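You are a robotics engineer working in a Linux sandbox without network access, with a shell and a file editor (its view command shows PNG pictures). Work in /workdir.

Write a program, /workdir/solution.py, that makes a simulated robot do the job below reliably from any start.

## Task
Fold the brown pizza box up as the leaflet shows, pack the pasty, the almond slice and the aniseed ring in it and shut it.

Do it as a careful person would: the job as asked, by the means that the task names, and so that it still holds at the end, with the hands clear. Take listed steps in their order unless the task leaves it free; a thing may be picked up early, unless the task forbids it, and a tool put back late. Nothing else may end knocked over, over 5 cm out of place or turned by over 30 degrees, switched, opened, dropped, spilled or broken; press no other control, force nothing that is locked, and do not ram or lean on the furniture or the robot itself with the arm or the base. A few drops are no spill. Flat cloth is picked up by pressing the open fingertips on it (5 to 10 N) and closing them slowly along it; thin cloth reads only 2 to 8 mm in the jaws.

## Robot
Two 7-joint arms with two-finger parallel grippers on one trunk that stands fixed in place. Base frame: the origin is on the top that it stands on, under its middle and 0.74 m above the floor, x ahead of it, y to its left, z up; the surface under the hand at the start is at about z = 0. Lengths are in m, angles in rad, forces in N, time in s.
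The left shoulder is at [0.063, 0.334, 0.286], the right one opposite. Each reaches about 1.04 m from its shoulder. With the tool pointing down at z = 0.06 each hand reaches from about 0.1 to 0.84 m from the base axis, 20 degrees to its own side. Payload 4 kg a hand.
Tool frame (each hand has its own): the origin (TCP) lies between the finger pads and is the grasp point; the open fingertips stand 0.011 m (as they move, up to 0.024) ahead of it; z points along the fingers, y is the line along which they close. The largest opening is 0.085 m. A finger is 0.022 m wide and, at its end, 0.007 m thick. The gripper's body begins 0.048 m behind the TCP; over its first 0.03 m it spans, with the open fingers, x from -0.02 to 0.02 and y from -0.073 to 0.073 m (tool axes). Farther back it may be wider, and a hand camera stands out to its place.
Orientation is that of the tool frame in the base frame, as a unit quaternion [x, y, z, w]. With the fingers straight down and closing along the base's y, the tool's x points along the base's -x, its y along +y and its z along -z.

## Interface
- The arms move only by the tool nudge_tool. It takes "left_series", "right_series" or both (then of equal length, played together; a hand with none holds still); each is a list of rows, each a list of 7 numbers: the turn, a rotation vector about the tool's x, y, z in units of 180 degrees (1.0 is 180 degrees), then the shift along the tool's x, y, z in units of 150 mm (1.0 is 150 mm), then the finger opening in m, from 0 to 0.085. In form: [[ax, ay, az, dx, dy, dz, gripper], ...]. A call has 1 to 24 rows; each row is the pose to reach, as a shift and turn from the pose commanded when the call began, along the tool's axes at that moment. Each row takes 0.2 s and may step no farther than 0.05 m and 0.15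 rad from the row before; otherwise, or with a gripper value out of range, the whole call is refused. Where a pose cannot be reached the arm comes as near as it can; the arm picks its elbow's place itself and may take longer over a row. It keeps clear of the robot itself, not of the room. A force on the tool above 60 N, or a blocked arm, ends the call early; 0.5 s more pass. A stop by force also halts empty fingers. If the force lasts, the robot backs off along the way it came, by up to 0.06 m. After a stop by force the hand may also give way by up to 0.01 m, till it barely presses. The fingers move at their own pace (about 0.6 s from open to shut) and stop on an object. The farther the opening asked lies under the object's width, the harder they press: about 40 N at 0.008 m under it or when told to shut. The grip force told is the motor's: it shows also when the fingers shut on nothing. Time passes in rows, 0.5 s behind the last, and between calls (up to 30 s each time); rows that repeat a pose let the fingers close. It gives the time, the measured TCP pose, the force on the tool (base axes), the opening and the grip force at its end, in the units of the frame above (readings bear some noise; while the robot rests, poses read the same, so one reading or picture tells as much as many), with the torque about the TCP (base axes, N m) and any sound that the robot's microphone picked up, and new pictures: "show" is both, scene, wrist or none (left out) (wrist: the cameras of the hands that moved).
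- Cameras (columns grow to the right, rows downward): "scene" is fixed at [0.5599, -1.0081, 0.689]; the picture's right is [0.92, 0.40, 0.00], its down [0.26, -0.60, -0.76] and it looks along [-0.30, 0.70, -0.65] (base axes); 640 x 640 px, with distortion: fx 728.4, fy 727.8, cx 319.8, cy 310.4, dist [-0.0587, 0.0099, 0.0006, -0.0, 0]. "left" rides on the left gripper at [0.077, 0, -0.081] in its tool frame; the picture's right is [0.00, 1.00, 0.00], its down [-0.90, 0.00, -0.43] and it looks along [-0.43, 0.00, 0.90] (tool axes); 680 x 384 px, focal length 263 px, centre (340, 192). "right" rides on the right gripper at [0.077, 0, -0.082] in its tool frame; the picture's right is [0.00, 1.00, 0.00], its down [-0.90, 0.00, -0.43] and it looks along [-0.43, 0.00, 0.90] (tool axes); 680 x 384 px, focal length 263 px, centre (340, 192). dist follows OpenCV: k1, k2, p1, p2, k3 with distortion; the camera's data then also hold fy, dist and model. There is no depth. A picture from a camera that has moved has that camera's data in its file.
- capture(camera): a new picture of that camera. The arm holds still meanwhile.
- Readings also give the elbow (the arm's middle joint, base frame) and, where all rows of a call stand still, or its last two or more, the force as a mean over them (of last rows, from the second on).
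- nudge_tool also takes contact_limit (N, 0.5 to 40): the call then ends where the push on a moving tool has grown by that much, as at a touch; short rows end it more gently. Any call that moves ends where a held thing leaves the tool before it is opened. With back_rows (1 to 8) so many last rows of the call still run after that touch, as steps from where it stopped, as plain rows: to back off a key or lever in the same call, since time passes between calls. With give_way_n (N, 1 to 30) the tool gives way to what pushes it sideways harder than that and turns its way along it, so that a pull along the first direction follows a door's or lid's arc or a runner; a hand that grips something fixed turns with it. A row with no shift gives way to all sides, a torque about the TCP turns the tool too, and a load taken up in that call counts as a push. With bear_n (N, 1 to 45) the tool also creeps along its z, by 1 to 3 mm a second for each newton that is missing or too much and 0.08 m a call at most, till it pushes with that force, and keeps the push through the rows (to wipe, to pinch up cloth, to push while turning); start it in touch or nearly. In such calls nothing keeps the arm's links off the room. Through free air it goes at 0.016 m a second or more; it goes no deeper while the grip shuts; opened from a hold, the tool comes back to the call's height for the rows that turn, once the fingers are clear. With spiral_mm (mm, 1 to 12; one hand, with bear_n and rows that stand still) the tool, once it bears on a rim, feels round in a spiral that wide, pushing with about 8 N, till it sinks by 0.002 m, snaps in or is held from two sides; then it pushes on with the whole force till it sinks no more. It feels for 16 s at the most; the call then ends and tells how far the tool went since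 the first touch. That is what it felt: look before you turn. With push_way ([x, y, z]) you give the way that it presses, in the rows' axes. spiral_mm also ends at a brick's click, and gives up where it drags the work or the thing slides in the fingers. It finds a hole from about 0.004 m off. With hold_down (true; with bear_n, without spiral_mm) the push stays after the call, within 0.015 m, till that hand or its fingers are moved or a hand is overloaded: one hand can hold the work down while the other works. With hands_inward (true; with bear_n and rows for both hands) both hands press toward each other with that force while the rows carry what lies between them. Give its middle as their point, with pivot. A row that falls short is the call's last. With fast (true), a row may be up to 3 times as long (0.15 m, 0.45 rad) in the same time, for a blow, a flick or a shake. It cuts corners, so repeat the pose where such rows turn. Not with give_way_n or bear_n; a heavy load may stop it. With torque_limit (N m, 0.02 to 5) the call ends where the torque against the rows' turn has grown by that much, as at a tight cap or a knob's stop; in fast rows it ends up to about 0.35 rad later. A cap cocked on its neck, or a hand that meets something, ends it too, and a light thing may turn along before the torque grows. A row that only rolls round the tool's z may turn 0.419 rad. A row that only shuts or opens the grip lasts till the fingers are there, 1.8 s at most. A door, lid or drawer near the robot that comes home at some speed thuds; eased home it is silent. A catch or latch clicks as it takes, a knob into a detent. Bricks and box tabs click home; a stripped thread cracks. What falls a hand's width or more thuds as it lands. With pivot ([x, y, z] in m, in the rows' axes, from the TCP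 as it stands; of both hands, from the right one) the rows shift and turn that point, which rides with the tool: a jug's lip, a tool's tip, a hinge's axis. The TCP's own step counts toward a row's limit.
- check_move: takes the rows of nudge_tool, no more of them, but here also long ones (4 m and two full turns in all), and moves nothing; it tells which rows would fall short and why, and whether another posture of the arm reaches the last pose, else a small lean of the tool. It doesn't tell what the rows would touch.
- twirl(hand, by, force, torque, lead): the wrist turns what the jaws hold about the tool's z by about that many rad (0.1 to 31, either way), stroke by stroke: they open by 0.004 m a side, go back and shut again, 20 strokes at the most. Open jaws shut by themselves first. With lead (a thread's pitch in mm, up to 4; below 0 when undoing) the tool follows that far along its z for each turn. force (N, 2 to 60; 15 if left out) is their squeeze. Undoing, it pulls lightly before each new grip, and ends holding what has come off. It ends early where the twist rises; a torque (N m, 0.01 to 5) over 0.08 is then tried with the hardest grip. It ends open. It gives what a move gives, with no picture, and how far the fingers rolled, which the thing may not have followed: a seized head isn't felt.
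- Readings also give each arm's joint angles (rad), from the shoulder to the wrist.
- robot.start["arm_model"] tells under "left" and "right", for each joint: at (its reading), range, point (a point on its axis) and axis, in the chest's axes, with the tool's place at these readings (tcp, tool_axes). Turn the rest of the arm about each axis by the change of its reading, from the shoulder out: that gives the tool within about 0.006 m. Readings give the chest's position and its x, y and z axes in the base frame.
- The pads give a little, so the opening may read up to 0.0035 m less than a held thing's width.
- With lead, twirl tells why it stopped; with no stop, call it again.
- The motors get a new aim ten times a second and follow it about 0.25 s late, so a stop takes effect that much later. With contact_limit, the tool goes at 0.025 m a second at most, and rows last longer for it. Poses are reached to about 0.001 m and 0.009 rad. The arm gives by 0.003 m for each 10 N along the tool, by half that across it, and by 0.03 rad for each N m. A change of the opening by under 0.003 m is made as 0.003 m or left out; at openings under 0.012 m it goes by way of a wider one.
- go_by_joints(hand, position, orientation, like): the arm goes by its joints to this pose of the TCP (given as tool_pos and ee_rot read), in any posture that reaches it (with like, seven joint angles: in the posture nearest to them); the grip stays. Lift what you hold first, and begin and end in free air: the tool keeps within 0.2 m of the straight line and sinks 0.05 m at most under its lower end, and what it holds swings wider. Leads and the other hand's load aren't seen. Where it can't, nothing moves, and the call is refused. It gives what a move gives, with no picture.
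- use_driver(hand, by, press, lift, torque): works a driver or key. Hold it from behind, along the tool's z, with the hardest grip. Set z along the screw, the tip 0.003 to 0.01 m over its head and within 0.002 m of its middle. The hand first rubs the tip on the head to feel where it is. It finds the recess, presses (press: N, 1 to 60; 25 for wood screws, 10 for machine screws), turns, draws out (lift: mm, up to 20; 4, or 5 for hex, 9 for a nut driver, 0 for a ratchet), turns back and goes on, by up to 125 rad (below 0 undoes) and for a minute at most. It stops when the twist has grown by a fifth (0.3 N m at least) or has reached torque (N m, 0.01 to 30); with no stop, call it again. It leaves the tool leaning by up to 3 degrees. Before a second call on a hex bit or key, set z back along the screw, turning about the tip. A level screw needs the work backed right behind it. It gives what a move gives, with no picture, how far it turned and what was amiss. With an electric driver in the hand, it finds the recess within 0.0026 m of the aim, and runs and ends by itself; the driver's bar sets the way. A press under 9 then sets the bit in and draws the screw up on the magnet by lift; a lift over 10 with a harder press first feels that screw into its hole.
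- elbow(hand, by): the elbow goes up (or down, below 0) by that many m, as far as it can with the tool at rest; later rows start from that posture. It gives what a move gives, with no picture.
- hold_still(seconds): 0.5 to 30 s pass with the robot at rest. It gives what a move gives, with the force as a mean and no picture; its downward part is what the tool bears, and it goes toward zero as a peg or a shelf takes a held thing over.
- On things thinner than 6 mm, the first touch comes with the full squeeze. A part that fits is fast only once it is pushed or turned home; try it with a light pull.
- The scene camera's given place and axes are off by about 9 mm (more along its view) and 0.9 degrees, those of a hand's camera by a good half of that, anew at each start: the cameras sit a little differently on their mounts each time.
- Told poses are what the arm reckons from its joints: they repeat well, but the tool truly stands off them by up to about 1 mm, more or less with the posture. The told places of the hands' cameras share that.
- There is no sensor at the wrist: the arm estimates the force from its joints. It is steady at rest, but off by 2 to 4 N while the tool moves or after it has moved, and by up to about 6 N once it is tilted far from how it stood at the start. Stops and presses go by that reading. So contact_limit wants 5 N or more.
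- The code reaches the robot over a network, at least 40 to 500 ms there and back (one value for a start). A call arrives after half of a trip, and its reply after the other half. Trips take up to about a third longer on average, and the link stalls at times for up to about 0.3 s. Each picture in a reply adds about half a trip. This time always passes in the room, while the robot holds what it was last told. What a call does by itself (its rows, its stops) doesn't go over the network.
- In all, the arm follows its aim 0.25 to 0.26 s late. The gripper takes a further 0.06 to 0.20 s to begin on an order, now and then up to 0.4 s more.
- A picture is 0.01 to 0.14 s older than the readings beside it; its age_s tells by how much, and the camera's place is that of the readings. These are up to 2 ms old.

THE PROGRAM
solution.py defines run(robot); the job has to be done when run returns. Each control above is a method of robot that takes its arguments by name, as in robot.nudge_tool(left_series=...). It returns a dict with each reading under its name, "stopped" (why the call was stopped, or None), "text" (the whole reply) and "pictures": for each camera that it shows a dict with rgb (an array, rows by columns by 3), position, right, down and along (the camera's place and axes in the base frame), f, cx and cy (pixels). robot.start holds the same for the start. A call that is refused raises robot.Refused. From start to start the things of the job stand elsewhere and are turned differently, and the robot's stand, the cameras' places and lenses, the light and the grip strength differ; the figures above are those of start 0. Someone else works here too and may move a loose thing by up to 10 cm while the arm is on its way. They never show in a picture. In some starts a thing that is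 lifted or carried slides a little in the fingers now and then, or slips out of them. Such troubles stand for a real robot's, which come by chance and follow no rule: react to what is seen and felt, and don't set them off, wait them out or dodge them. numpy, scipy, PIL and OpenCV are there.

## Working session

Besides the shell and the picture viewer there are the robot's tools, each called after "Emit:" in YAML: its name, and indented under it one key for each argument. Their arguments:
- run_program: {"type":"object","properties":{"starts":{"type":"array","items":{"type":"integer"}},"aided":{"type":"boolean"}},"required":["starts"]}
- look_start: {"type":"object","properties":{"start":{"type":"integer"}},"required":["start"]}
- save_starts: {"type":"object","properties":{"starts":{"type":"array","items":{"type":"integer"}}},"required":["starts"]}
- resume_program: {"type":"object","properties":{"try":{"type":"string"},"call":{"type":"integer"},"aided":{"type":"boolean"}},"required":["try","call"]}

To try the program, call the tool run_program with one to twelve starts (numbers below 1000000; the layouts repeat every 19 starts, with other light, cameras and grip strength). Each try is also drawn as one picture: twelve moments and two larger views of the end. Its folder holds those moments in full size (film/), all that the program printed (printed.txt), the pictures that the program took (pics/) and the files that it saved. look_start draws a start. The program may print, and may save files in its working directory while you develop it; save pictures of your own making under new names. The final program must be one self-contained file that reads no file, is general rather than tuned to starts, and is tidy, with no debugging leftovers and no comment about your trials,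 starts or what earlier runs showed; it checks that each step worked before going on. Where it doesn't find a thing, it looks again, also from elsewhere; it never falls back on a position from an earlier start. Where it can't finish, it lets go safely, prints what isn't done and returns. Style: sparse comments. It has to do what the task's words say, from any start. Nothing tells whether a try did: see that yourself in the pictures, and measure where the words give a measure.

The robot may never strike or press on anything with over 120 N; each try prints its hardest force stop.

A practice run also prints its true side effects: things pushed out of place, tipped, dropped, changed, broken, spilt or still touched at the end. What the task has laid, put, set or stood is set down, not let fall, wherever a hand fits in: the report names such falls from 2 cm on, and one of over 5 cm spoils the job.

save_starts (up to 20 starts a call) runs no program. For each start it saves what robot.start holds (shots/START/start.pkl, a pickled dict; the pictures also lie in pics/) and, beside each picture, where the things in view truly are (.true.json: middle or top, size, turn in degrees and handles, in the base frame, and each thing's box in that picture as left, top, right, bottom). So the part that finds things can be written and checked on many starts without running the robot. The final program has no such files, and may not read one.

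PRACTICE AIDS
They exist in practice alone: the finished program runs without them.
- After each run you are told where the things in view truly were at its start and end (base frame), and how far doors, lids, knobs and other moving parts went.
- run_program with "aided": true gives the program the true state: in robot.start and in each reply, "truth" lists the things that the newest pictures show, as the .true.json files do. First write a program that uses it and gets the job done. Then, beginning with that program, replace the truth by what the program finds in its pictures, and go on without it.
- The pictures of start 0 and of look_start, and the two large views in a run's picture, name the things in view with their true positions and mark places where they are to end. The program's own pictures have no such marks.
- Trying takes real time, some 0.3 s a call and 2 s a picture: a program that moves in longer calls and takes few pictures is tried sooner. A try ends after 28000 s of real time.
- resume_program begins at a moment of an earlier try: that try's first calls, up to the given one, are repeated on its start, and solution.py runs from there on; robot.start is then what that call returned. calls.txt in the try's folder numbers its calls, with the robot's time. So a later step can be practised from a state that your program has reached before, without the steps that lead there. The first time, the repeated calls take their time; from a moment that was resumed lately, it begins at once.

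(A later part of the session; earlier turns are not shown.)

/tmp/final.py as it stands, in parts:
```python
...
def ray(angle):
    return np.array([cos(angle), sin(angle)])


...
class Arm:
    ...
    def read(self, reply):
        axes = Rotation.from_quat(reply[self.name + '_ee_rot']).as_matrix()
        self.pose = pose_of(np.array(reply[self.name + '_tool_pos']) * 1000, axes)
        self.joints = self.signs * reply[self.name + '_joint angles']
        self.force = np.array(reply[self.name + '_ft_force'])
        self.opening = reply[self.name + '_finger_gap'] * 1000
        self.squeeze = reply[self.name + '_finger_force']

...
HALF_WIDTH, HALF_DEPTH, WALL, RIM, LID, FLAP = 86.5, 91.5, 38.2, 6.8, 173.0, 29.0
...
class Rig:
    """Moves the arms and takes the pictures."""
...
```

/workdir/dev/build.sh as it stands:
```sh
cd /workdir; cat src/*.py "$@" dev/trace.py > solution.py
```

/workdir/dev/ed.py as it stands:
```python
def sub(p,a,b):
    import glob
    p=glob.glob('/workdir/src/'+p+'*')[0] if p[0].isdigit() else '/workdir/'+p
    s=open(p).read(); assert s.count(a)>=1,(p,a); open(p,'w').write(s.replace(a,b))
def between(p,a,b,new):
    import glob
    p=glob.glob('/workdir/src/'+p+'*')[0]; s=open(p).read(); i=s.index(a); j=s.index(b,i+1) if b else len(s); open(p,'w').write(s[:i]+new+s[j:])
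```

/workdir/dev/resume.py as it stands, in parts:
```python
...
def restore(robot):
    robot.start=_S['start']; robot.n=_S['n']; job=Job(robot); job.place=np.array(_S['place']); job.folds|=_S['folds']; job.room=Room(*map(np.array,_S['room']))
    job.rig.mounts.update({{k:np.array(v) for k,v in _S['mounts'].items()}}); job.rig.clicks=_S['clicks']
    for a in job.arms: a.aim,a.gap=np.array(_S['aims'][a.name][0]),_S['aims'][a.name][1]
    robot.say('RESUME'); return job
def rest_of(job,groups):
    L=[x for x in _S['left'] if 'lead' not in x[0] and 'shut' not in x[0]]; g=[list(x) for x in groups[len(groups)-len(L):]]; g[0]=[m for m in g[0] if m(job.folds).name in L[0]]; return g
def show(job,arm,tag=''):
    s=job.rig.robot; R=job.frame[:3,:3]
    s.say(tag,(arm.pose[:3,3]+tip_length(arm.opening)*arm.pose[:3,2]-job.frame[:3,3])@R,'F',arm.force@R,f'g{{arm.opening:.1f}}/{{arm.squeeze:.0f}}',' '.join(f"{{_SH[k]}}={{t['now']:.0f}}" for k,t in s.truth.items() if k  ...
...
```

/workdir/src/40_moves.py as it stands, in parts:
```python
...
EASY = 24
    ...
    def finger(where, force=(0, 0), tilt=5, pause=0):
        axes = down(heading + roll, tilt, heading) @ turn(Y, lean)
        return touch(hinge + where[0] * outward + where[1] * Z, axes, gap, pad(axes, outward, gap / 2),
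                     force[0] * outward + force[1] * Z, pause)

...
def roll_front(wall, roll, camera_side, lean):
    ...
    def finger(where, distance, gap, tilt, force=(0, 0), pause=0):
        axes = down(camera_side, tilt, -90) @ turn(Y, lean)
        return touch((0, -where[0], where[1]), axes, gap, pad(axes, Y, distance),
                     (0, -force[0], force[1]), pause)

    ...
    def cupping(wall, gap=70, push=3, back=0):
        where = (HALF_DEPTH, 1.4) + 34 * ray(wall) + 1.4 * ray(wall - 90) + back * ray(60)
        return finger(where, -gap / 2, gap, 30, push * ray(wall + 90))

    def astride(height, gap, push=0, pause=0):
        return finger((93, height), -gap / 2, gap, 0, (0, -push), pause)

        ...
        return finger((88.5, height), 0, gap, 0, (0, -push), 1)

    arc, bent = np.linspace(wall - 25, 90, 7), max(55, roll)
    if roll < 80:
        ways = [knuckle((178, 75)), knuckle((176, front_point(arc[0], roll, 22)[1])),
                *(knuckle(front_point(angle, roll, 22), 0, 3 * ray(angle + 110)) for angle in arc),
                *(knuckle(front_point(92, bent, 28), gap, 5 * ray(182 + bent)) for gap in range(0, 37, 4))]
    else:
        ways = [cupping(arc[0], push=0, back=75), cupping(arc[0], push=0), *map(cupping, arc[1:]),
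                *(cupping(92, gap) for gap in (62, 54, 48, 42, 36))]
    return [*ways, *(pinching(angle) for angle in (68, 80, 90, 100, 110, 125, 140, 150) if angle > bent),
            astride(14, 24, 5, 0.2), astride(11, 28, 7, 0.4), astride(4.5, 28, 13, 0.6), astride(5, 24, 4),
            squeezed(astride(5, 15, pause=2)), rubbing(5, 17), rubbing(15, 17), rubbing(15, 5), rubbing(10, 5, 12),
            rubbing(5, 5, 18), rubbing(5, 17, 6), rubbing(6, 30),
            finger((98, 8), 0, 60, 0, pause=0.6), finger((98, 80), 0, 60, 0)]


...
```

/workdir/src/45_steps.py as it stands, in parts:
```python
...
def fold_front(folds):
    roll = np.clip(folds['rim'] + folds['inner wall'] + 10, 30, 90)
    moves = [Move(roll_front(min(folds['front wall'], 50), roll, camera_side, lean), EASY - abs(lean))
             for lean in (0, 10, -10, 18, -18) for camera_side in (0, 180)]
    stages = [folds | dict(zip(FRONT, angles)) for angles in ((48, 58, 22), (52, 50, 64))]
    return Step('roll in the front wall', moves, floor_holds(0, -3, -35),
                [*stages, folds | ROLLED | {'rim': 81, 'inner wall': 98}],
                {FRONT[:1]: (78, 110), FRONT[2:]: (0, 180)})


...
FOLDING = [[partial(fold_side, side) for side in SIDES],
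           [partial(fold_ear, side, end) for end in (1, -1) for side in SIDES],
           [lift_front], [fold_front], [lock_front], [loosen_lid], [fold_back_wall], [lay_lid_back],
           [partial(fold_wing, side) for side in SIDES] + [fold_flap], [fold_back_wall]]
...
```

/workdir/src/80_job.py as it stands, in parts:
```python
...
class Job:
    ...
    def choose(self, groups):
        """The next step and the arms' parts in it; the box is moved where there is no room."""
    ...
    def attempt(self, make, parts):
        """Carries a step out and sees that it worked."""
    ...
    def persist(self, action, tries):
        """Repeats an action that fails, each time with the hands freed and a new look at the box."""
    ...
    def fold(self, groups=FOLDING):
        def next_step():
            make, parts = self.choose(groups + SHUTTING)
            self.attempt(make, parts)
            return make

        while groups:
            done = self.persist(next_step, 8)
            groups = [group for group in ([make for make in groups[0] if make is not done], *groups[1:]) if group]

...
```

```bash
cd /workdir; timeout 100 python - <<'E'
exec(open('/workdir/dev/ed.py').read())
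sub('80',"self.persist(next_step, 8)","self.persist(next_step, 12)")
sub('40',"""    def astride(height""","""    def creasing(wall, rim, tilt, push=0, back=0, pause=0):
        where = (HALF_DEPTH, 1.4) + WALL * ray(wall) + RIM * ray(wall + rim) + (1.4 + back) * ray(90 - tilt)
        return finger(where, 0, 0, tilt, (0, -push), pause)

    def astride(height""")
sub('40',"""        ways = [cupping(arc[0], push=0, back=75), cupping""","""        ways = [creasing(wall, 45, 30, back=50), creasing(wall, 45, 30), creasing(65, 45, 30, 3),
                creasing(78, 45, 30, 5), creasing(90, 45, 30, 8), creasing(90, 60, 15, 20), creasing(90, 80, 0, 32),
                creasing(90, 100, -14, 40, pause=4), creasing(90, 60, 0), creasing(75, 60, 15, back=50),
                cupping(arc[0], push=0, back=75), cupping""")
E
cat > dev/x7.py <<'E'
_WATCH=('front wall','rim','inner wall')
def run(robot):
    job=restore(robot); P=Rig.play
    def play(r,tracks,frame=np.eye(4),**k):
        (arm,w),*_=tracks.items()
        if len(tracks)==1 and len(w)==9 and w[0].pause==1:
            show(job,arm,'squeezed')
            for x in w: P(r,{arm:[x]},frame,**k); show(job,arm,'  ')
        elif len(tracks)==1 and len(w)>25:
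            for x in w[:10]: P(r,{arm:[x]},frame,**k); show(job,arm,'  c')
            P(r,{arm:w[10:]},frame,**k)
        else: P(r,tracks,frame,**k)
    Rig.play=play
    job.attempt(*job.choose(rest_of(job,FOLDING)))
    job.attempt(*job.choose(rest_of(job,FOLDING)[1:]))
E
timeout 200 python dev/resume.py 061_start53 286 dev/x7.py
```

```text
(no output)
```

Emit:
resume_program:
  try: "061_start53"
  call: 286
  aided: true

```text
start 53: the program ran to its end; ended at 784 s after 41 calls; force stops 0; side effects: none; picture: runs/063_start53/film.png
truly, at the start (base frame, m): brown pizza box middle [0.306, -0.419, 0.002], turned 51.0 degrees; pasty middle [0.619, -0.518, 0.023], turned 136.0 degrees; brown pizza box inside top [0.305, -0.418, 0.003], turned 51.0 degrees; almond slice middle [0.56, -0.577, 0.023], turned 136.0 degrees; aniseed ring middle [0.5, -0.638, 0.022], turned 136.0 degrees; brown pizza box leaflet middle [0.468, -0.113, 0.133], turned -52.0 degrees; brown pizza box wall top middle [0.41, -0.502, 0.002], turned to 0.0 degrees (shut 90.0, open 0.0); brown pizza box inner wall middle [0.427, -0.516, 0.002], turned to 0.0 degrees (shut 90.0, open 0.0); brown pizza box front wall middle [0.393, -0.488, 0.002], turned to -0.0 degrees (shut 90.0, open 0.0); brown pizza box right front ear middle [0.459, -0.407, 0.002], turned to 0.0 degrees (shut 90.0, open 0.0); baking board middle [0.56, -0.577, 0.006], turned 136.0 degrees; brown pizza box left front ear middle [0.328, -0.571, 0.002], turned to 0.0 degrees (shut 90.0, open 0.0); brown pizza box right side middle [0.372, -0.337, 0.002], turned to 0.0 degrees (shut 90.0, open 0.0); brown pizza box left side middle [0.24, -0.502, 0.002], turned to 0.0 degrees (shut 90.0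, open 0.0); brown pizza box right lid wing middle [0.195, -0.207, 0.002], turned to 0.0 degrees (shut 90.0, open 0.0); brown pizza box right back ear middle [0.286, -0.268, 0.002], turned to 0.0 degrees (shut 90.0, open 0.0)
truly, at the end (base frame, m): brown pizza box middle [0.267, -0.478, 0.002], turned 4.0 degrees; pasty middle [0.619, -0.518, 0.023], turned 136.0 degrees; brown pizza box inside top [0.267, -0.477, 0.003], turned 4.0 degrees; almond slice middle [0.56, -0.577, 0.023], turned 136.0 degrees; aniseed ring middle [0.5, -0.638, 0.022], turned 136.0 degrees; brown pizza box left back ear middle [0.196, -0.392, 0.02], turned to 83.3 degrees (shut 90.0, open 0.0); brown pizza box left side middle [0.181, -0.484, 0.021], turned to 90.9 degrees (shut 90.0, open 0.0); brown pizza box right back ear middle [0.325, -0.383, 0.02], turned to 83.6 degrees (shut 90.0, open 0.0); brown pizza box back wall middle [0.259, -0.368, 0.002], turned to 0.2 degrees (shut 90.0, open 0.0); brown pizza box inner wall middle [0.274, -0.574, 0.043], turned to 70.9 degrees (shut 90.0, open 0.0); brown pizza box right side middle [0.353, -0.472, 0.021], turned to 91.0 degrees (shut 90.0, open 0.0); brown pizza box left front ear middle [0.21, -0.572, 0.02], turned to 87.5 degrees (shut 90.0, open 0.0); brown pizza box wall top middle [0.275, -0.593, 0.035], turned to 41.2 degrees (shut 90.0, open 0.0); brown pizza box left lid wing middle [0.156, -0.266, 0.002], turned to 0.2 degrees (shut 90.0, open 0.0); brown pizza box lid middle [0.252, -0.262, 0.002], turned to -0.2 degrees (shut 90.0, open 0.0); brown pizza box front wall middle [0.274, -0.581, 0.017], turned to 52.4 degrees (shut 90.0, open 0.0)
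truly, parts that move: brown pizza box wall top turns from 90 (shut) to 0 (open) degrees: 0 at the start, 0 to 65.5 on the way, 41.2 at the end; brown pizza box inner wall turns from 90 (shut) to 0 (open) degrees: 0 at the start, 0 to 120 on the way, 70.9 at the end; brown pizza box front wall turns from 90 (shut) to 0 (open) degrees: -0 at the start, -0 to 90.7 on the way, 52.4 at the end; brown pizza box right front ear turns from 90 (shut) to 0 (open) degrees: 0 at the start, 0 to 96.5 on the way, 87.6 at the end; brown pizza box left front ear turns from 90 (shut) to 0 (open) degrees: 0 at the start, 0 to 96.3 on the way, 87.5 at the end; brown pizza box right side turns from 90 (shut) to 0 (open) degrees: 0 at the start, 0 to 91.2 on the way, 91 at the end; brown pizza box left side turns from 90 (shut) to 0 (open) degrees: 0 at the start, 0 to 91.1 on the way, 90.9 at the end; brown pizza box right lid wing turns from 90 (shut) to 0 (open) degrees: 0 at the start, 0 to 0 on the way, 0 at the end
```

```bash
cd /workdir; cut -c1-170 runs/063_start53/trace.txt | head -32
```

```text
#286 0s RESUME
#286 0s STEP roll in the front wall r:at[   0. -141.] tilt30@-90 cam0 l:at[ 0. 50.] tilt38@90 cam-90
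#297 725s   c [   0.4 -141.5   82.4] F [-1.7  0.2  0.1] g0.0/25 iw=69 wt=41 fw=52
#298 726s   c [  -0.2 -116.4   38.8] F [-0.4 -1.1  1.4] g0.0/25 iw=69 wt=41 fw=52
#299 727s   c [   0.1 -106.    43. ] F [-0.6  0.1  0.7] g0.0/25 iw=69 wt=41 fw=52
#300 728s   c [ -0.5 -97.3  44.5] F [-0.2 -3.2  3.8] g0.0/25 iw=69 wt=46 fw=63
#301 728s   c [ -1.  -87.4  43.7] F [-0.2 -1.5  3.5] g0.0/25 iw=73 wt=49 fw=62
#302 730s   c [ -0.3 -87.3  40.3] F [-4.2 -0.6 10.6] g0.0/25 iw=75 wt=50 fw=61
#303 731s   c [ -0.3 -87.1  39.5] F [-3.5 -1.8 24. ] g0.0/21 iw=75 wt=50 fw=61
#304 736s   c [ -0.2 -85.3  39.1] F [-3.6 -2.7 38.6] g0.0/21 iw=78 wt=47 fw=64
#305 737s   c [  0.5 -85.2  44.9] F [-1.4 -0.9  1.5] g0.0/25 iw=73 wt=44 fw=55
#306 738s   c [   0.7 -110.1   93.2] F [-0.6  0.6  1. ] g0.0/25 iw=69 wt=41 fw=52 g9.2 g9.2
#309 752s squeezed [ -0.6 -87.8   2.9] F [-0.9 -4.7 -6. ] g9.2/20 iw=119 wt=60 fw=91
#310 754s    [ -1.  -85.5   4.1] F [-1.1  3.8 -0.6] g17.8/1 iw=109 wt=58 fw=89
#311 755s    [ -1.1 -84.9  14.2] F [-2.3  3.3 -0.7] g17.8/2 iw=107 wt=56 fw=88
#312 757s    [ -1.  -88.   14.2] F [-2.6  1.6  0.5] g9.2/21 iw=120 wt=59 fw=91
#313 759s    [ -0.9 -88.   14. ] F [-5.1  2.  21.7] g9.2/21 iw=119 wt=61 fw=91
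#314 761s    [  0.1 -88.2   4.2] F [-1.   0.2 14.9] g9.2/11 iw=114 wt=66 fw=90
#315 763s    [ -0.6 -86.7   2.9] F [-1.1  3.2 -0.3] g17.0/1 iw=107 wt=63 fw=89
#316 765s    [ -0.4 -87.8   5.5] F [-0.9  3.2 -0.7] g30.3/1 iw=102 wt=58 fw=88
#317 766s    [  0.4 -97.3   8.9] F [-0.7  0.7  0.6] g60.7/1 iw=94 wt=54 fw=85
#318 768s    [  0.7 -97.9  79.9] F [-1.7 -1.2  1.4] g60.3/0 iw=71 wt=41 fw=52
#322 771s     False [ 266.1 -478.6    3.6] err[-0.9 -0.4 -0.3] fw=54(52) wt=57(41) iw=132(71)
#322 771s   look right 400
#327 783s     False [ 267.8 -477.9    3.9] err[0.8 0.4 0. ] fw=53 wt=58(41) iw=45(71)
#327 783s   EXC in attempt Failed('could not roll in the front wall')
#327 783s Traceback (most recent call last):
  File "solution.py", line 2011, in run
    try: _run(spy)
         ~~~~^^^^^
  File "solution.py", line 1917, in run
    job.attempt(*job.choose(rest_of(job,FOLDING)))
```

```bash
cd /workdir; timeout 100 python - <<'E'
exec(open('/workdir/dev/ed.py').read())
sub('40',"""+ RIM * ray(wall + rim) + (1.4 + back) * ray(90 - tilt)
        return finger(where, 0, 0, tilt, (0, -push), pause)""","""+ RIM / 3 * ray(wall + rim) + back * ray(90 - tilt)
        return finger(where, 0, 0, tilt, (-min(5, push), -push), pause)""")
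sub('40',"""[creasing(wall, 45, 30, back=50), creasing(wall, 45, 30), creasing(65, 45, 30, 3),
                creasing(78, 45, 30, 5), creasing(90, 45, 30, 8), creasing(90, 60, 15, 20), creasing(90, 80, 0, 32),
                creasing(90, 100, -14, 40, pause=4), creasing(90, 60, 0), creasing(75, 60, 15, back=50),""","""[creasing(35, 45, 35, back=50), creasing(35, 45, 35), creasing(55, 45, 35, 3),
                creasing(75, 45, 35, 6), creasing(90, 45, 35, 10), creasing(90, 60, 18, 20), creasing(90, 80, 0, 30),
                creasing(90, 100, -14, 38, pause=4), creasing(90, 60, 0, back=6), creasing(75, 60, 15, back=50),""")
E
timeout 200 python dev/resume.py 061_start53 286 dev/x7.py
```

```text
(no output)
```

Emit:
resume_program:
  try: "061_start53"
  call: 286
  aided: true

```text
start 53: the program ran to its end; ended at 783 s after 41 calls; force stops 0; side effects: none; picture: runs/064_start53/film.png
truly, at the start (base frame, m): brown pizza box middle [0.306, -0.419, 0.002], turned 51.0 degrees; pasty middle [0.619, -0.518, 0.023], turned 136.0 degrees; brown pizza box inside top [0.305, -0.418, 0.003], turned 51.0 degrees; almond slice middle [0.56, -0.577, 0.023], turned 136.0 degrees; aniseed ring middle [0.5, -0.638, 0.022], turned 136.0 degrees; brown pizza box leaflet middle [0.468, -0.113, 0.133], turned -52.0 degrees; brown pizza box wall top middle [0.41, -0.502, 0.002], turned to 0.0 degrees (shut 90.0, open 0.0); brown pizza box inner wall middle [0.427, -0.516, 0.002], turned to 0.0 degrees (shut 90.0, open 0.0); brown pizza box front wall middle [0.393, -0.488, 0.002], turned to -0.0 degrees (shut 90.0, open 0.0); brown pizza box right front ear middle [0.459, -0.407, 0.002], turned to 0.0 degrees (shut 90.0, open 0.0);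 baking board middle [0.56, -0.577, 0.006], turned 136.0 degrees; brown pizza box left front ear middle [0.328, -0.571, 0.002], turned to 0.0 degrees (shut 90.0, open 0.0); brown pizza box right side middle [0.372, -0.337, 0.002], turned to 0.0 degrees (shut 90.0, open 0.0); brown pizza box left side middle [0.24, -0.502, 0.002], turned to 0.0 degrees (shut 90.0, open 0.0); brown pizza box right lid wing middle [0.195, -0.207, 0.002], turned to 0.0 degrees (shut 90.0, open 0.0); brown pizza box right back ear middle [0.286, -0.268, 0.002], turned to 0.0 degrees (shut 90.0, open 0.0)
truly, at the end (base frame, m): brown pizza box middle [0.267, -0.479, 0.002], turned 4.0 degrees; pasty middle [0.619, -0.518, 0.023], turned 136.0 degrees; brown pizza box inside top [0.267, -0.477, 0.003], turned 4.0 degrees; almond slice middle [0.56, -0.577, 0.023], turned 136.0 degrees; aniseed ring middle [0.5, -0.638, 0.022], turned 136.0 degrees; brown pizza box left back ear middle [0.196, -0.393, 0.021], turned to 83.3 degrees (shut 90.0, open 0.0); brown pizza box left side middle [0.181, -0.485, 0.021], turned to 89.3 degrees (shut 90.0, open 0.0); brown pizza box right back ear middle [0.326, -0.384, 0.021], turned to 83.6 degrees (shut 90.0, open 0.0); brown pizza box back wall middle [0.26, -0.368, 0.002], turned to 0.3 degrees (shut 90.0, open 0.0); brown pizza box inner wall middle [0.274, -0.574, 0.044], turned to 70.8 degrees (shut 90.0, open 0.0); brown pizza box right side middle [0.354, -0.473, 0.021], turned to 89.5 degrees (shut 90.0, open 0.0); brown pizza box left front ear middle [0.21, -0.573, 0.021], turned to 86.3 degrees (shut 90.0, open 0.0); brown pizza box wall top middle [0.275, -0.593, 0.035], turned to 41.2 degrees (shut 90.0, open 0.0); brown pizza box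 left lid wing middle [0.156, -0.267, 0.002], turned to 0.2 degrees (shut 90.0, open 0.0); brown pizza box lid middle [0.252, -0.263, 0.002], turned to -0.4 degrees (shut 90.0, open 0.0); brown pizza box front wall middle [0.274, -0.582, 0.017], turned to 53.0 degrees (shut 90.0, open 0.0)
truly, parts that move: brown pizza box wall top turns from 90 (shut) to 0 (open) degrees: 0 at the start, 0 to 66.1 on the way, 41.2 at the end; brown pizza box inner wall turns from 90 (shut) to 0 (open) degrees: 0 at the start, 0 to 119.8 on the way, 70.8 at the end; brown pizza box front wall turns from 90 (shut) to 0 (open) degrees: -0 at the start, -0 to 91.6 on the way, 53 at the end; brown pizza box right front ear turns from 90 (shut) to 0 (open) degrees: 0 at the start, 0 to 107.8 on the way, 86.4 at the end; brown pizza box left front ear turns from 90 (shut) to 0 (open) degrees: 0 at the start, 0 to 107.7 on the way, 86.3 at the end; brown pizza box right side turns from 90 (shut) to 0 (open) degrees: 0 at the start, 0 to 89.8 on the way, 89.5 at the end; brown pizza box left side turns from 90 (shut) to 0 (open) degrees: 0 at the start, 0 to 89.7 on the way, 89.3 at the end; brown pizza box right lid wing turns from 90 (shut) to 0 (open) degrees: 0 at the start, 0 to 0 on the way, 0 at the end
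```

```bash
cd /workdir; cut -c1-170 runs/064_start53/trace.txt | head -30
```

```text
#286 0s RESUME
#286 0s STEP roll in the front wall r:at[   0. -152.] tilt30@-90 cam0 l:at[ 0. 50.] tilt38@90 cam-90
#297 725s   c [   0.1 -152.1   66.9] F [-1.4  0.6  0.2] g0.0/25 iw=69 wt=41 fw=52
#298 726s   c [   0.2 -123.2   25.9] F [-0.3 -1.9  2.1] g0.0/25 iw=69 wt=41 fw=52
#299 727s   c [   0.  -111.2   34.3] F [-0.6 -3.1  1.3] g0.0/25 iw=69 wt=41 fw=65
#300 728s   c [ -0.4 -97.2  37.9] F [-1.1 -3.   0.1] g0.0/25 iw=69 wt=41 fw=86
#301 728s   c [ -0.8 -92.5  38.8] F [  1.1 -10.9   3.7] g0.0/25 iw=69 wt=41 fw=91
#302 730s   c [ -0.8 -93.   38.4] F [-2.2 -8.2 16.1] g0.0/25 iw=69 wt=45 fw=91
#303 731s   c [ -0.4 -94.3  38.4] F [ -5.6 -11.9  25.6] g0.0/24 iw=68 wt=51 fw=92
#304 736s   c [ -0.3 -94.3  39.2] F [ -4. -18.  36.] g0.0/25 iw=47 wt=66 fw=92
#305 737s   c [ -0.1 -88.6  47. ] F [-1.  -0.9  1.4] g0.0/25 iw=62 wt=44 fw=63
#306 739s   c [  -0.2 -112.9   88.7] F [-1.2  1.2 -0.1] g0.0/25 iw=63 wt=41 fw=53 g9.2 g9.2
#309 752s squeezed [ -0.6 -87.8   2.5] F [-2.4 -7.1 -4.7] g9.2/20 iw=119 wt=60 fw=91
#310 754s    [ -1.1 -84.6   3.9] F [-2.   3.9  0.1] g17.8/2 iw=108 wt=59 fw=89
#311 756s    [ -0.6 -85.3  14.5] F [-1.   3.1 -0.9] g17.8/2 iw=108 wt=55 fw=88
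#312 758s    [ -0.9 -88.   14.6] F [-2.1 -0.7 -0.4] g9.2/21 iw=120 wt=60 fw=91
#313 760s    [ -0.8 -88.1  14.5] F [-3.   1.2 20.8] g9.2/21 iw=119 wt=61 fw=91
#314 762s    [  0.3 -88.2   4.2] F [ 0.2 -1.7 15. ] g9.2/11 iw=114 wt=66 fw=90
#315 764s    [ -0.8 -85.8   2.6] F [ 0.3 -0.  -0.7] g17.0/2 iw=107 wt=62 fw=89
#316 765s    [ -0.5 -86.4   5.7] F [-0.8  2.  -1. ] g30.3/1 iw=101 wt=56 fw=87
#317 767s    [  0.2 -97.5   8.9] F [0.8 0.3 1.7] g60.7/1 iw=94 wt=54 fw=85
#318 768s    [  0.3 -98.2  80.6] F [-0.8 -0.9  0.6] g60.3/0 iw=71 wt=41 fw=53
#322 771s     False [ 267.8 -478.7    3.9] err[ 0.3  0.1 -0.1] fw=54 wt=55(41) iw=133(71)
#322 771s   look right 400
#327 783s     False [ 268.2 -478.4    4. ] err[ 0.7  0.4 -0. ] fw=53 wt=57(41) iw=44(71)
#327 783s   EXC in attempt Failed('could not roll in the front wall')
#327 783s Traceback (most recent call last):
  File "solution.py", line 2011, in run
    try: _run(spy)
         ~~~~^^^^^
```

```bash
cd /workdir; timeout 100 python - <<'E'
exec(open('/workdir/dev/ed.py').read())
s=open('src/40_moves.py').read()
a=s.index("    def creasing("); b=s.index("    def astride(")
s=s[:a]+s[b:]
a=s.index("creasing(35, 45, 35, back=50)"); b=s.index("cupping(arc[0], push=0, back=75)")
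s=s[:a]+s[b:]
open('src/40_moves.py','w').write(s)
sub('45',"roll, camera_side, lean), EASY - abs(lean))","roll, camera_side, lean), EASY - 1.15 * abs(lean))")
E
sed -n '/^def roll_front/,/^def press_rim/p' src/40_moves.py | tail -20; cat dev/dry.py; (OMP_NUM_THREADS=1 timeout 500 python dev/dry.py 15 > /tmp/d15.txt 2>&1 & OMP_NUM_THREADS=1 timeout 500 python dev/dry.py 16 > /tmp/d16.txt 2>&1; wait); cut -c1-900 /tmp/d15.txt /tmp/d16.txt
```

```text
    def rubbing(height, gap, push=0):
        return finger((88.5, height), 0, gap, 0, (0, -push), 1)

    arc, bent = np.linspace(wall - 25, 90, 7), max(55, roll)
    if roll < 80:
        ways = [knuckle((178, 75)), knuckle((176, front_point(arc[0], roll, 22)[1])),
                *(knuckle(front_point(angle, roll, 22), 0, 3 * ray(angle + 110)) for angle in arc),
                *(knuckle(front_point(92, bent, 28), gap, 5 * ray(182 + bent)) for gap in range(0, 37, 4))]
    else:
        ways = [cupping(arc[0], push=0, back=75), cupping(arc[0], push=0), *map(cupping, arc[1:]),
                *(cupping(92, gap) for gap in (62, 54, 48, 42, 36))]
    return [*ways, *(pinching(angle) for angle in (68, 80, 90, 100, 110, 125, 140, 150) if angle > bent),
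            astride(14, 24, 5, 0.2), astride(11, 28, 7, 0.4), astride(4.5, 28, 13, 0.6), astride(5, 24, 4),
            squeezed(astride(5, 15, pause=2)), rubbing(5, 17), rubbing(15, 17), rubbing(15, 5), rubbing(10, 5, 12),
            rubbing(5, 5, 18), rubbing(5, 17, 6), rubbing(6, 30),
            finger((98, 8), 0, 60, 0, pause=0.6), finger((98, 80), 0, 60, 0)]


def press_rim(axes):
exec(open('/workdir/dev/an5.py').read().split("if __name__")[0])
class Rb:
    class Refused(Exception): pass
def dry(s,run=None):
    r=Rb(); r.start=pickle.load(open(f'/workdir/shots/{s}/start.pkl','rb')); job=Job(r); _,job.place,job.room=setup(s); rig=job.rig; out=[f'{s} {job.place}']
    R=sorted(glob.glob(f'/workdir/rooms/{s}.pkl'))
    if R: job.room=Room(pickle.load(open(R[0],'rb')),job.room.board,job.room.leaflet)
    def setj(a,j): a.joints=j; a.pose=a.aim=a.links(j)[2]
    for a in job.arms: setj(a,a.rests[0])
    def play(tracks,frame=np.eye(4),**k):
        for a,ways in tracks.items(): setj(a,a.follow(a.joints,[frame@w.pose for w in ways])[-1]); a.gap=a.opening=ways[-1].gap
    rig.play=play; rig.swing=setj; rig.views=lambda *a:[]; rig.feel_through=lambda a,w,f:play({a:w},f); job.measure=lambda *a:None; rig.grip_gently=lambda *a:None
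    at,sl=job.attempt,job.slide
    def attempt(make,parts):
        st=make(job.folds); rig.clicks=max(rig.clicks,st.clicks); job.meets=lambda s:True; at(make,parts); out.append(''.join(w[0] for w in st.name.split()[-3:])+parts[0].arm.name[0].upper()+(str(LEAST[0]) if LEAST[0]<13 else '')); return True
    job.confirm=lambda a:None
    def slide(*p):
        job.measure=lambda *a:out.append(f'->{job.place}'); sl(*p); job.measure=lambda *a:None
    job.attempt,job.slide=attempt,slide; t0=time.time(); d=T(s)
    try:
        job.fold(FOLDING)
        for food in FOODS:
            p=pl(d[food.name]); globals()['search_food']=lambda *a:(p,2); job.carry(food,{f:pl(d[f.name]) for f in FOODS if f not in job.packed}); job.packed[food]=np.r_[food.slot,0]; out.append(food.name[:3])
        job.fold(SHUTTING)
    except Failed as e: out.append('FAIL '+str(e))
    print(*out,f'{time.time()-t0:.0f}s',flush=True); return job
LEAST=[0]; _ps=plan_step
def plan_step(*a): LEAST[0]=a[-1]; return _ps(*a)
if __name__=='__main__':
    for s in map(int,sys.argv[1:]): dry(s)
15 [ 306. -419.   51.] trsL tlsR rbeL rfeR lfeR ->[ 336. -464.   99.] lbeR tfwR tfwR tthR ->[ 396. -419.   39.] ottL tbwL tlbL trwL itfL ->[ 366. -479.   15.] tlwL tbwL8 pas alm ani ->[ 306. -404.   63.] itbL tlsR 120s
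16 [ 189. -168.   20.] tlsL ->[ 189. -183.   50.] trsL rbeL lbeL rfeR ->[ 174. -183.   86.] lfeR tfwR ->[129.  57.  26.] ->[ 39. 147.  56.] ->[-36. 162.  80.] tfwR tthR ottL tbwL tlbL tlwL itfL ->[ -6. 147. 104.] trwL ->[ -6. 147.  98.] tbwR3 ->[159. -33.  14.] ->[ 234. -288.   26.] pas alm ani ->[ 264. -228.  -46.] itbR tlsL 248s
```

```bash
cd /workdir; sh dev/build.sh; timeout 60 python -c "import ast;ast.parse(open('solution.py').read())"; grep -c restore solution.py
```

```text
0
```

Emit:
run_program:
  starts: [73,92,74,93,67,72,91,66,62,63,69,70]
  aided: true

```text
start 73: the program ran to its end; ended at 2015 s after 738 calls; force stops 0; side effects: none; picture: runs/065_start73/film.png
truly, at the start (base frame, m): brown pizza box middle [0.189, -0.168, 0.002], turned 20.0 degrees; pasty middle [0.276, -0.525, 0.023], turned -41.0 degrees; brown pizza box inside top [0.188, -0.166, 0.003], turned 20.0 degrees; almond slice middle [0.331, -0.462, 0.023], turned -41.0 degrees; aniseed ring middle [0.387, -0.398, 0.022], turned -41.0 degrees; brown pizza box leaflet middle [0.442, -0.05, 0.133], turned -55.0 degrees; baking board middle [0.331, -0.462, 0.006], turned -41.0 degrees; brown pizza box right side middle [0.288, -0.132, 0.002], turned to 0.0 degrees (shut 90.0, open 0.0); brown pizza box right back ear middle [0.25, -0.029, 0.002], turned to 0.0 degrees (shut 90.0, open 0.0); brown pizza box right front ear middle [0.326, -0.237, 0.002], turned to 0.0 degrees (shut 90.0, open 0.0); brown pizza box inner wall middle [0.241, -0.314, 0.002], turned to 0.0 degrees (shut 90.0, open 0.0); brown pizza box wall top middle [0.234, -0.293, 0.002], turned to 0.0 degrees (shut 90.0, open 0.0)
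truly, at the end (base frame, m): brown pizza box middle [0.22, -0.202, 0.002], turned -33.0 degrees; brown pizza box inside top [0.221, -0.201, 0.003], turned -33.0 degrees; brown pizza box leaflet middle [0.442, -0.05, 0.133], turned -55.0 degrees; baking board middle [0.331, -0.462, 0.006], turned -41.0 degrees; brown pizza box right side middle [0.293, -0.249, 0.021], turned to 89.5 degrees (shut 90.0, open 0.0); brown pizza box right lid wing middle [0.291, -0.245, 0.021], turned to 87.0 degrees (shut 90.0, open 0.0); brown pizza box wall top middle [0.172, -0.276, 0.039], turned to 93.4 degrees (shut 90.0, open 0.0); brown pizza box left back ear middle [0.214, -0.093, 0.02], turned to 90.0 degrees (shut 90.0, open 0.0); brown pizza box back wall middle [0.27, -0.125, 0.021], turned to 90.6 degrees (shut 90.0, open 0.0); brown pizza box front wall middle [0.17, -0.279, 0.021], turned to 89.2 degrees (shut 90.0, open 0.0); brown pizza box inner wall middle [0.174, -0.273, 0.02], turned to 85.5 degrees (shut 90.0, open 0.0); brown pizza box lid flap middle [0.178, -0.268, 0.018], turned to 101.3 degrees (shut 90.0, open 0.0); brown pizza box lid middle [0.223, -0.198, 0.036], turned to 91.7 degrees (shut 90.0, open 0.0)
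truly, parts that move: brown pizza box right side turns from 90 (shut) to 0 (open) degrees: 0 at the start, 0 to 158.5 on the way, 89.5 at the end; brown pizza box right back ear turns from 90 (shut) to 0 (open) degrees: 0 at the start, -71.9 to 147.4 on the way, 89 at the end; brown pizza box right front ear turns from 90 (shut) to 0 (open) degrees: 0 at the start, -71.9 to 145.9 on the way, 89.5 at the end; brown pizza box inner wall turns from 90 (shut) to 0 (open) degrees: 0 at the start, 0 to 110.2 on the way, 85.5 at the end; brown pizza box wall top turns from 90 (shut) to 0 (open) degrees: 0 at the start, 0 to 93.4 on the way, 93.4 at the end; brown pizza box right lid wing turns from 90 (shut) to 0 (open) degrees: 0 at the start, 0 to 103.3 on the way, 87 at the end; brown pizza box lid turns from 90 (shut) to 0 (open) degrees: 0 at the start, -0.4 to 91.7 on the way, 91.7 at the end; brown pizza box lid flap turns from 90 (shut) to 0 (open) degrees: 0 at the start, -0.8 to 168.3 on the way, 101.3 at the end

start 92: the program ran to its end; ended at 1408 s after 626 calls; force stops 0; side effects: none; picture: runs/065_start92/film.png
truly, at the start (base frame, m): brown pizza box middle [0.189, -0.168, 0.002], turned 20.0 degrees; pasty middle [0.276, -0.525, 0.023], turned -41.0 degrees; brown pizza box inside top [0.188, -0.166, 0.003], turned 20.0 degrees; almond slice middle [0.331, -0.462, 0.023], turned -41.0 degrees; aniseed ring middle [0.386, -0.398, 0.022], turned -41.0 degrees; brown pizza box leaflet middle [0.442, -0.05, 0.133], turned -55.0 degrees; brown pizza box right back ear middle [0.25, -0.029, 0.002], turned to 0.0 degrees (shut 90.0, open 0.0); baking board middle [0.331, -0.462, 0.006], turned -41.0 degrees; brown pizza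 box right side middle [0.288, -0.132, 0.002], turned to 0.0 degrees (shut 90.0, open 0.0); brown pizza box right lid wing middle [0.205, 0.071, 0.002], turned to 0.0 degrees (shut 90.0, open 0.0); brown pizza box right front ear middle [0.326, -0.237, 0.002], turned to 0.0 degrees (shut 90.0, open 0.0); brown pizza box back wall middle [0.151, -0.064, 0.002], turned to -0.0 degrees (shut 90.0, open 0.0); brown pizza box lid middle [0.115, 0.036, 0.002], turned to 0.0 degrees (shut 90.0, open 0.0); brown pizza box front wall middle [0.226, -0.272, 0.002], turned to -0.0 degrees (shut 90.0, open 0.0); brown pizza box wall top middle [0.234, -0.293, 0.002], turned to 0.0 degrees (shut 90.0, open 0.0); brown pizza box inner wall middle [0.241, -0.314, 0.002], turned to 0.0 degrees (shut 90.0, open 0.0)
truly, at the end (base frame, m): brown pizza box middle [0.242, -0.257, 0.002], turned -66.0 degrees; brown pizza box inside top [0.243, -0.256, 0.003], turned -66.0 degrees; brown pizza box leaflet middle [0.442, -0.05, 0.133], turned -55.0 degrees; baking board middle [0.331, -0.462, 0.006], turned -41.0 degrees; brown pizza box right side middle [0.276, -0.336, 0.021], turned to 89.6 degrees (shut 90.0, open 0.0); brown pizza box right lid wing middle [0.277, -0.332, 0.022], turned to 87.0 degrees (shut 90.0, open 0.0); brown pizza box right front ear middle [0.186, -0.35, 0.021], turned to 89.5 degrees (shut 90.0, open 0.0); brown pizza box right back ear middle [0.348, -0.281, 0.02], turned to 90.0 degrees (shut 90.0, open 0.0); brown pizza box lid middle [0.246, -0.255, 0.036], turned to 91.6 degrees (shut 90.0, open 0.0); brown pizza box wall top middle [0.161, -0.293, 0.04], turned to 84.2 degrees (shut 90.0, open 0.0); brown pizza box left side middle [0.207, -0.178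, 0.021], turned to 89.6 degrees (shut 90.0, open 0.0); brown pizza box left lid wing middle [0.211, -0.18, 0.022], turned to 87.0 degrees (shut 90.0, open 0.0); brown pizza box inner wall middle [0.164, -0.291, 0.022], turned to 94.7 degrees (shut 90.0, open 0.0)
truly, parts that move: brown pizza box right back ear turns from 90 (shut) to 0 (open) degrees: 0 at the start, -72.5 to 150 on the way, 90 at the end; brown pizza box right side turns from 90 (shut) to 0 (open) degrees: 0 at the start, 0 to 158.7 on the way, 89.6 at the end; brown pizza box right lid wing turns from 90 (shut) to 0 (open) degrees: 0 at the start, 0 to 99.9 on the way, 87 at the end; brown pizza box right front ear turns from 90 (shut) to 0 (open) degrees: 0 at the start, -72.5 to 145.8 on the way, 89.5 at the end; brown pizza box back wall turns from 90 (shut) to 0 (open) degrees: -0 at the start, -0.4 to 91 on the way, 90.6 at the end; brown pizza box lid turns from 90 (shut) to 0 (open) degrees: 0 at the start, -0.5 to 91.6 on the way, 91.6 at the end; brown pizza box front wall turns from 90 (shut) to 0 (open) degrees: -0 at the start, -0 to 90.8 on the way, 89.2 at the end; brown pizza box wall top turns from 90 (shut) to 0 (open) degrees: 0 at the start, 0 to 86.1 on the way, 84.2 at the end

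start 74: the program ran to its end; ended at 950 s after 443 calls; force stops 0; side effects: none; picture: runs/065_start74/film.png
truly, at the start (base frame, m): brown pizza box middle [0.06, -0.16, 0.002], turned -5.0 degrees; pasty middle [0.356, -0.493, 0.023], turned 82.0 degrees; brown pizza box inside top [0.06, -0.158, 0.003], turned -5.0 degrees; almond slice middle [0.273, -0.482, 0.023], turned 82.0 degrees; aniseed ring middle [0.189, -0.471, 0.022], turned 82.0 degrees; brown pizza box leaflet middle [0.412, -0.047, 0.133], turned -89.0 degrees; brown pizza box right back ear middle [0.174, -0.059, 0.002], turned to 0.0 degrees (shut 90.0, open 0.0); brown pizza box right lid wing middle [0.175, 0.05, 0.002], turned to 0.0 degrees (shut 90.0, open 0.0); baking board middle [0.273, -0.482, 0.006], turned 82.0 degrees; brown pizza box right side middle [0.165, -0.169, 0.002], turned to 0.0 degrees (shut 90.0, open 0.0); brown pizza box back wall middle [0.069, -0.049, 0.002], turned to -0.0 degrees (shut 90.0, open 0.0); brown pizza box lid middle [0.078, 0.056, 0.002], turned to 0.0 degrees (shut 90.0, open 0.0); brown pizza box right front ear middle [0.156, -0.28, 0.002], turned to 0.0 degrees (shut 90.0, open 0.0); brown pizza box lid flap middle [0.087, 0.157, 0.002], turned to 0.0 degrees (shut 90.0, open 0.0)
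truly, at the end (base frame, m): brown pizza box middle [0.269, 0.276, 0.002], turned -28.0 degrees; pasty middle [0.328, -0.483, 0.023], turned 88.0 degrees; brown pizza box inside top [0.27, 0.277, 0.003], turned -28.0 degrees; almond slice middle [0.268, -0.483, 0.023], turned 86.0 degrees; aniseed ring middle [0.189, -0.471, 0.022], turned 82.0 degrees; brown pizza box leaflet middle [0.412, -0.047, 0.133], turned -89.0 degrees; brown pizza box wall top middle [0.227, 0.198, 0.039], turned to 92.1 degrees (shut 90.0, open 0.0); brown pizza box lid flap middle [0.337, 0.401, 0.2], turned to 93.4 degrees (shut 90.0, open 0.0); brown pizza box front wall middle [0.226, 0.195, 0.021], turned to 89.2 degrees (shut 90.0, open 0.0); brown pizza box inner wall middle [0.229, 0.201, 0.021], turned to 86.8 degrees (shut 90.0, open 0.0); baking board middle [0.273, -0.482, 0.006], turned 82.0 degrees; brown pizza box right lid wing middle [0.41, 0.344, 0.119], turned to 49.7 degrees (shut 90.0, open 0.0); brown pizza box right side middle [0.346, 0.235, 0.021], turned to 89.5 degrees (shut 90.0, open 0.0); brown pizza box lid middle [0.335, 0.397, 0.114], turned to 30.1 degrees (shut 90.0, open 0.0); brown pizza box left side middle [0.193, 0.317, 0.021], turned to 89.9 degrees (shut 90.0, open 0.0); brown pizza box left lid wing middle [0.249, 0.431, 0.119], turned to 49.3 degrees (shut 90.0, open 0.0)
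truly, parts that move: brown pizza box right back ear turns from 90 (shut) to 0 (open) degrees: 0 at the start, -70 to 145.1 on the way, 85.5 at the end; brown pizza box right lid wing turns from 90 (shut) to 0 (open) degrees: 0 at the start, 0 to 99.3 on the way, 49.7 at the end; brown pizza box right side turns from 90 (shut) to 0 (open) degrees: 0 at the start, 0 to 157.9 on the way, 89.5 at the end; brown pizza box back wall turns from 90 (shut) to 0 (open) degrees: -0 at the start, -0.2 to 91 on the way, 46.8 at the end; brown pizza box lid turns from 90 (shut) to 0 (open) degrees: 0 at the start, -0.3 to 77.7 on the way, 30.1 at the end; brown pizza box right front ear turns from 90 (shut) to 0 (open) degrees: 0 at the start, -70.1 to 144.8 on the way, 89.5 at the end; brown pizza box lid flap turns from 90 (shut) to 0 (open) degrees: 0 at the start, -1.3 to 168 on the way, 93.4 at the end; brown pizza box left back ear turns from 90 (shut) to 0 (open) degrees: 0 at the start, -71.1 to 150.7 on the way, 86.6 at the end
Stopped: stopped in row 18 (right hand): the force on the tool changed by as much as was asked; the commanded pose now lies on the row's line, as far along as the tool got. Not done: pack the pastries, shut the box.

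start 93: the program ran to its end; ended at 1418 s after 532 calls; force stops 0; side effects: bake ring broken; picture: runs/065_start93/film.png
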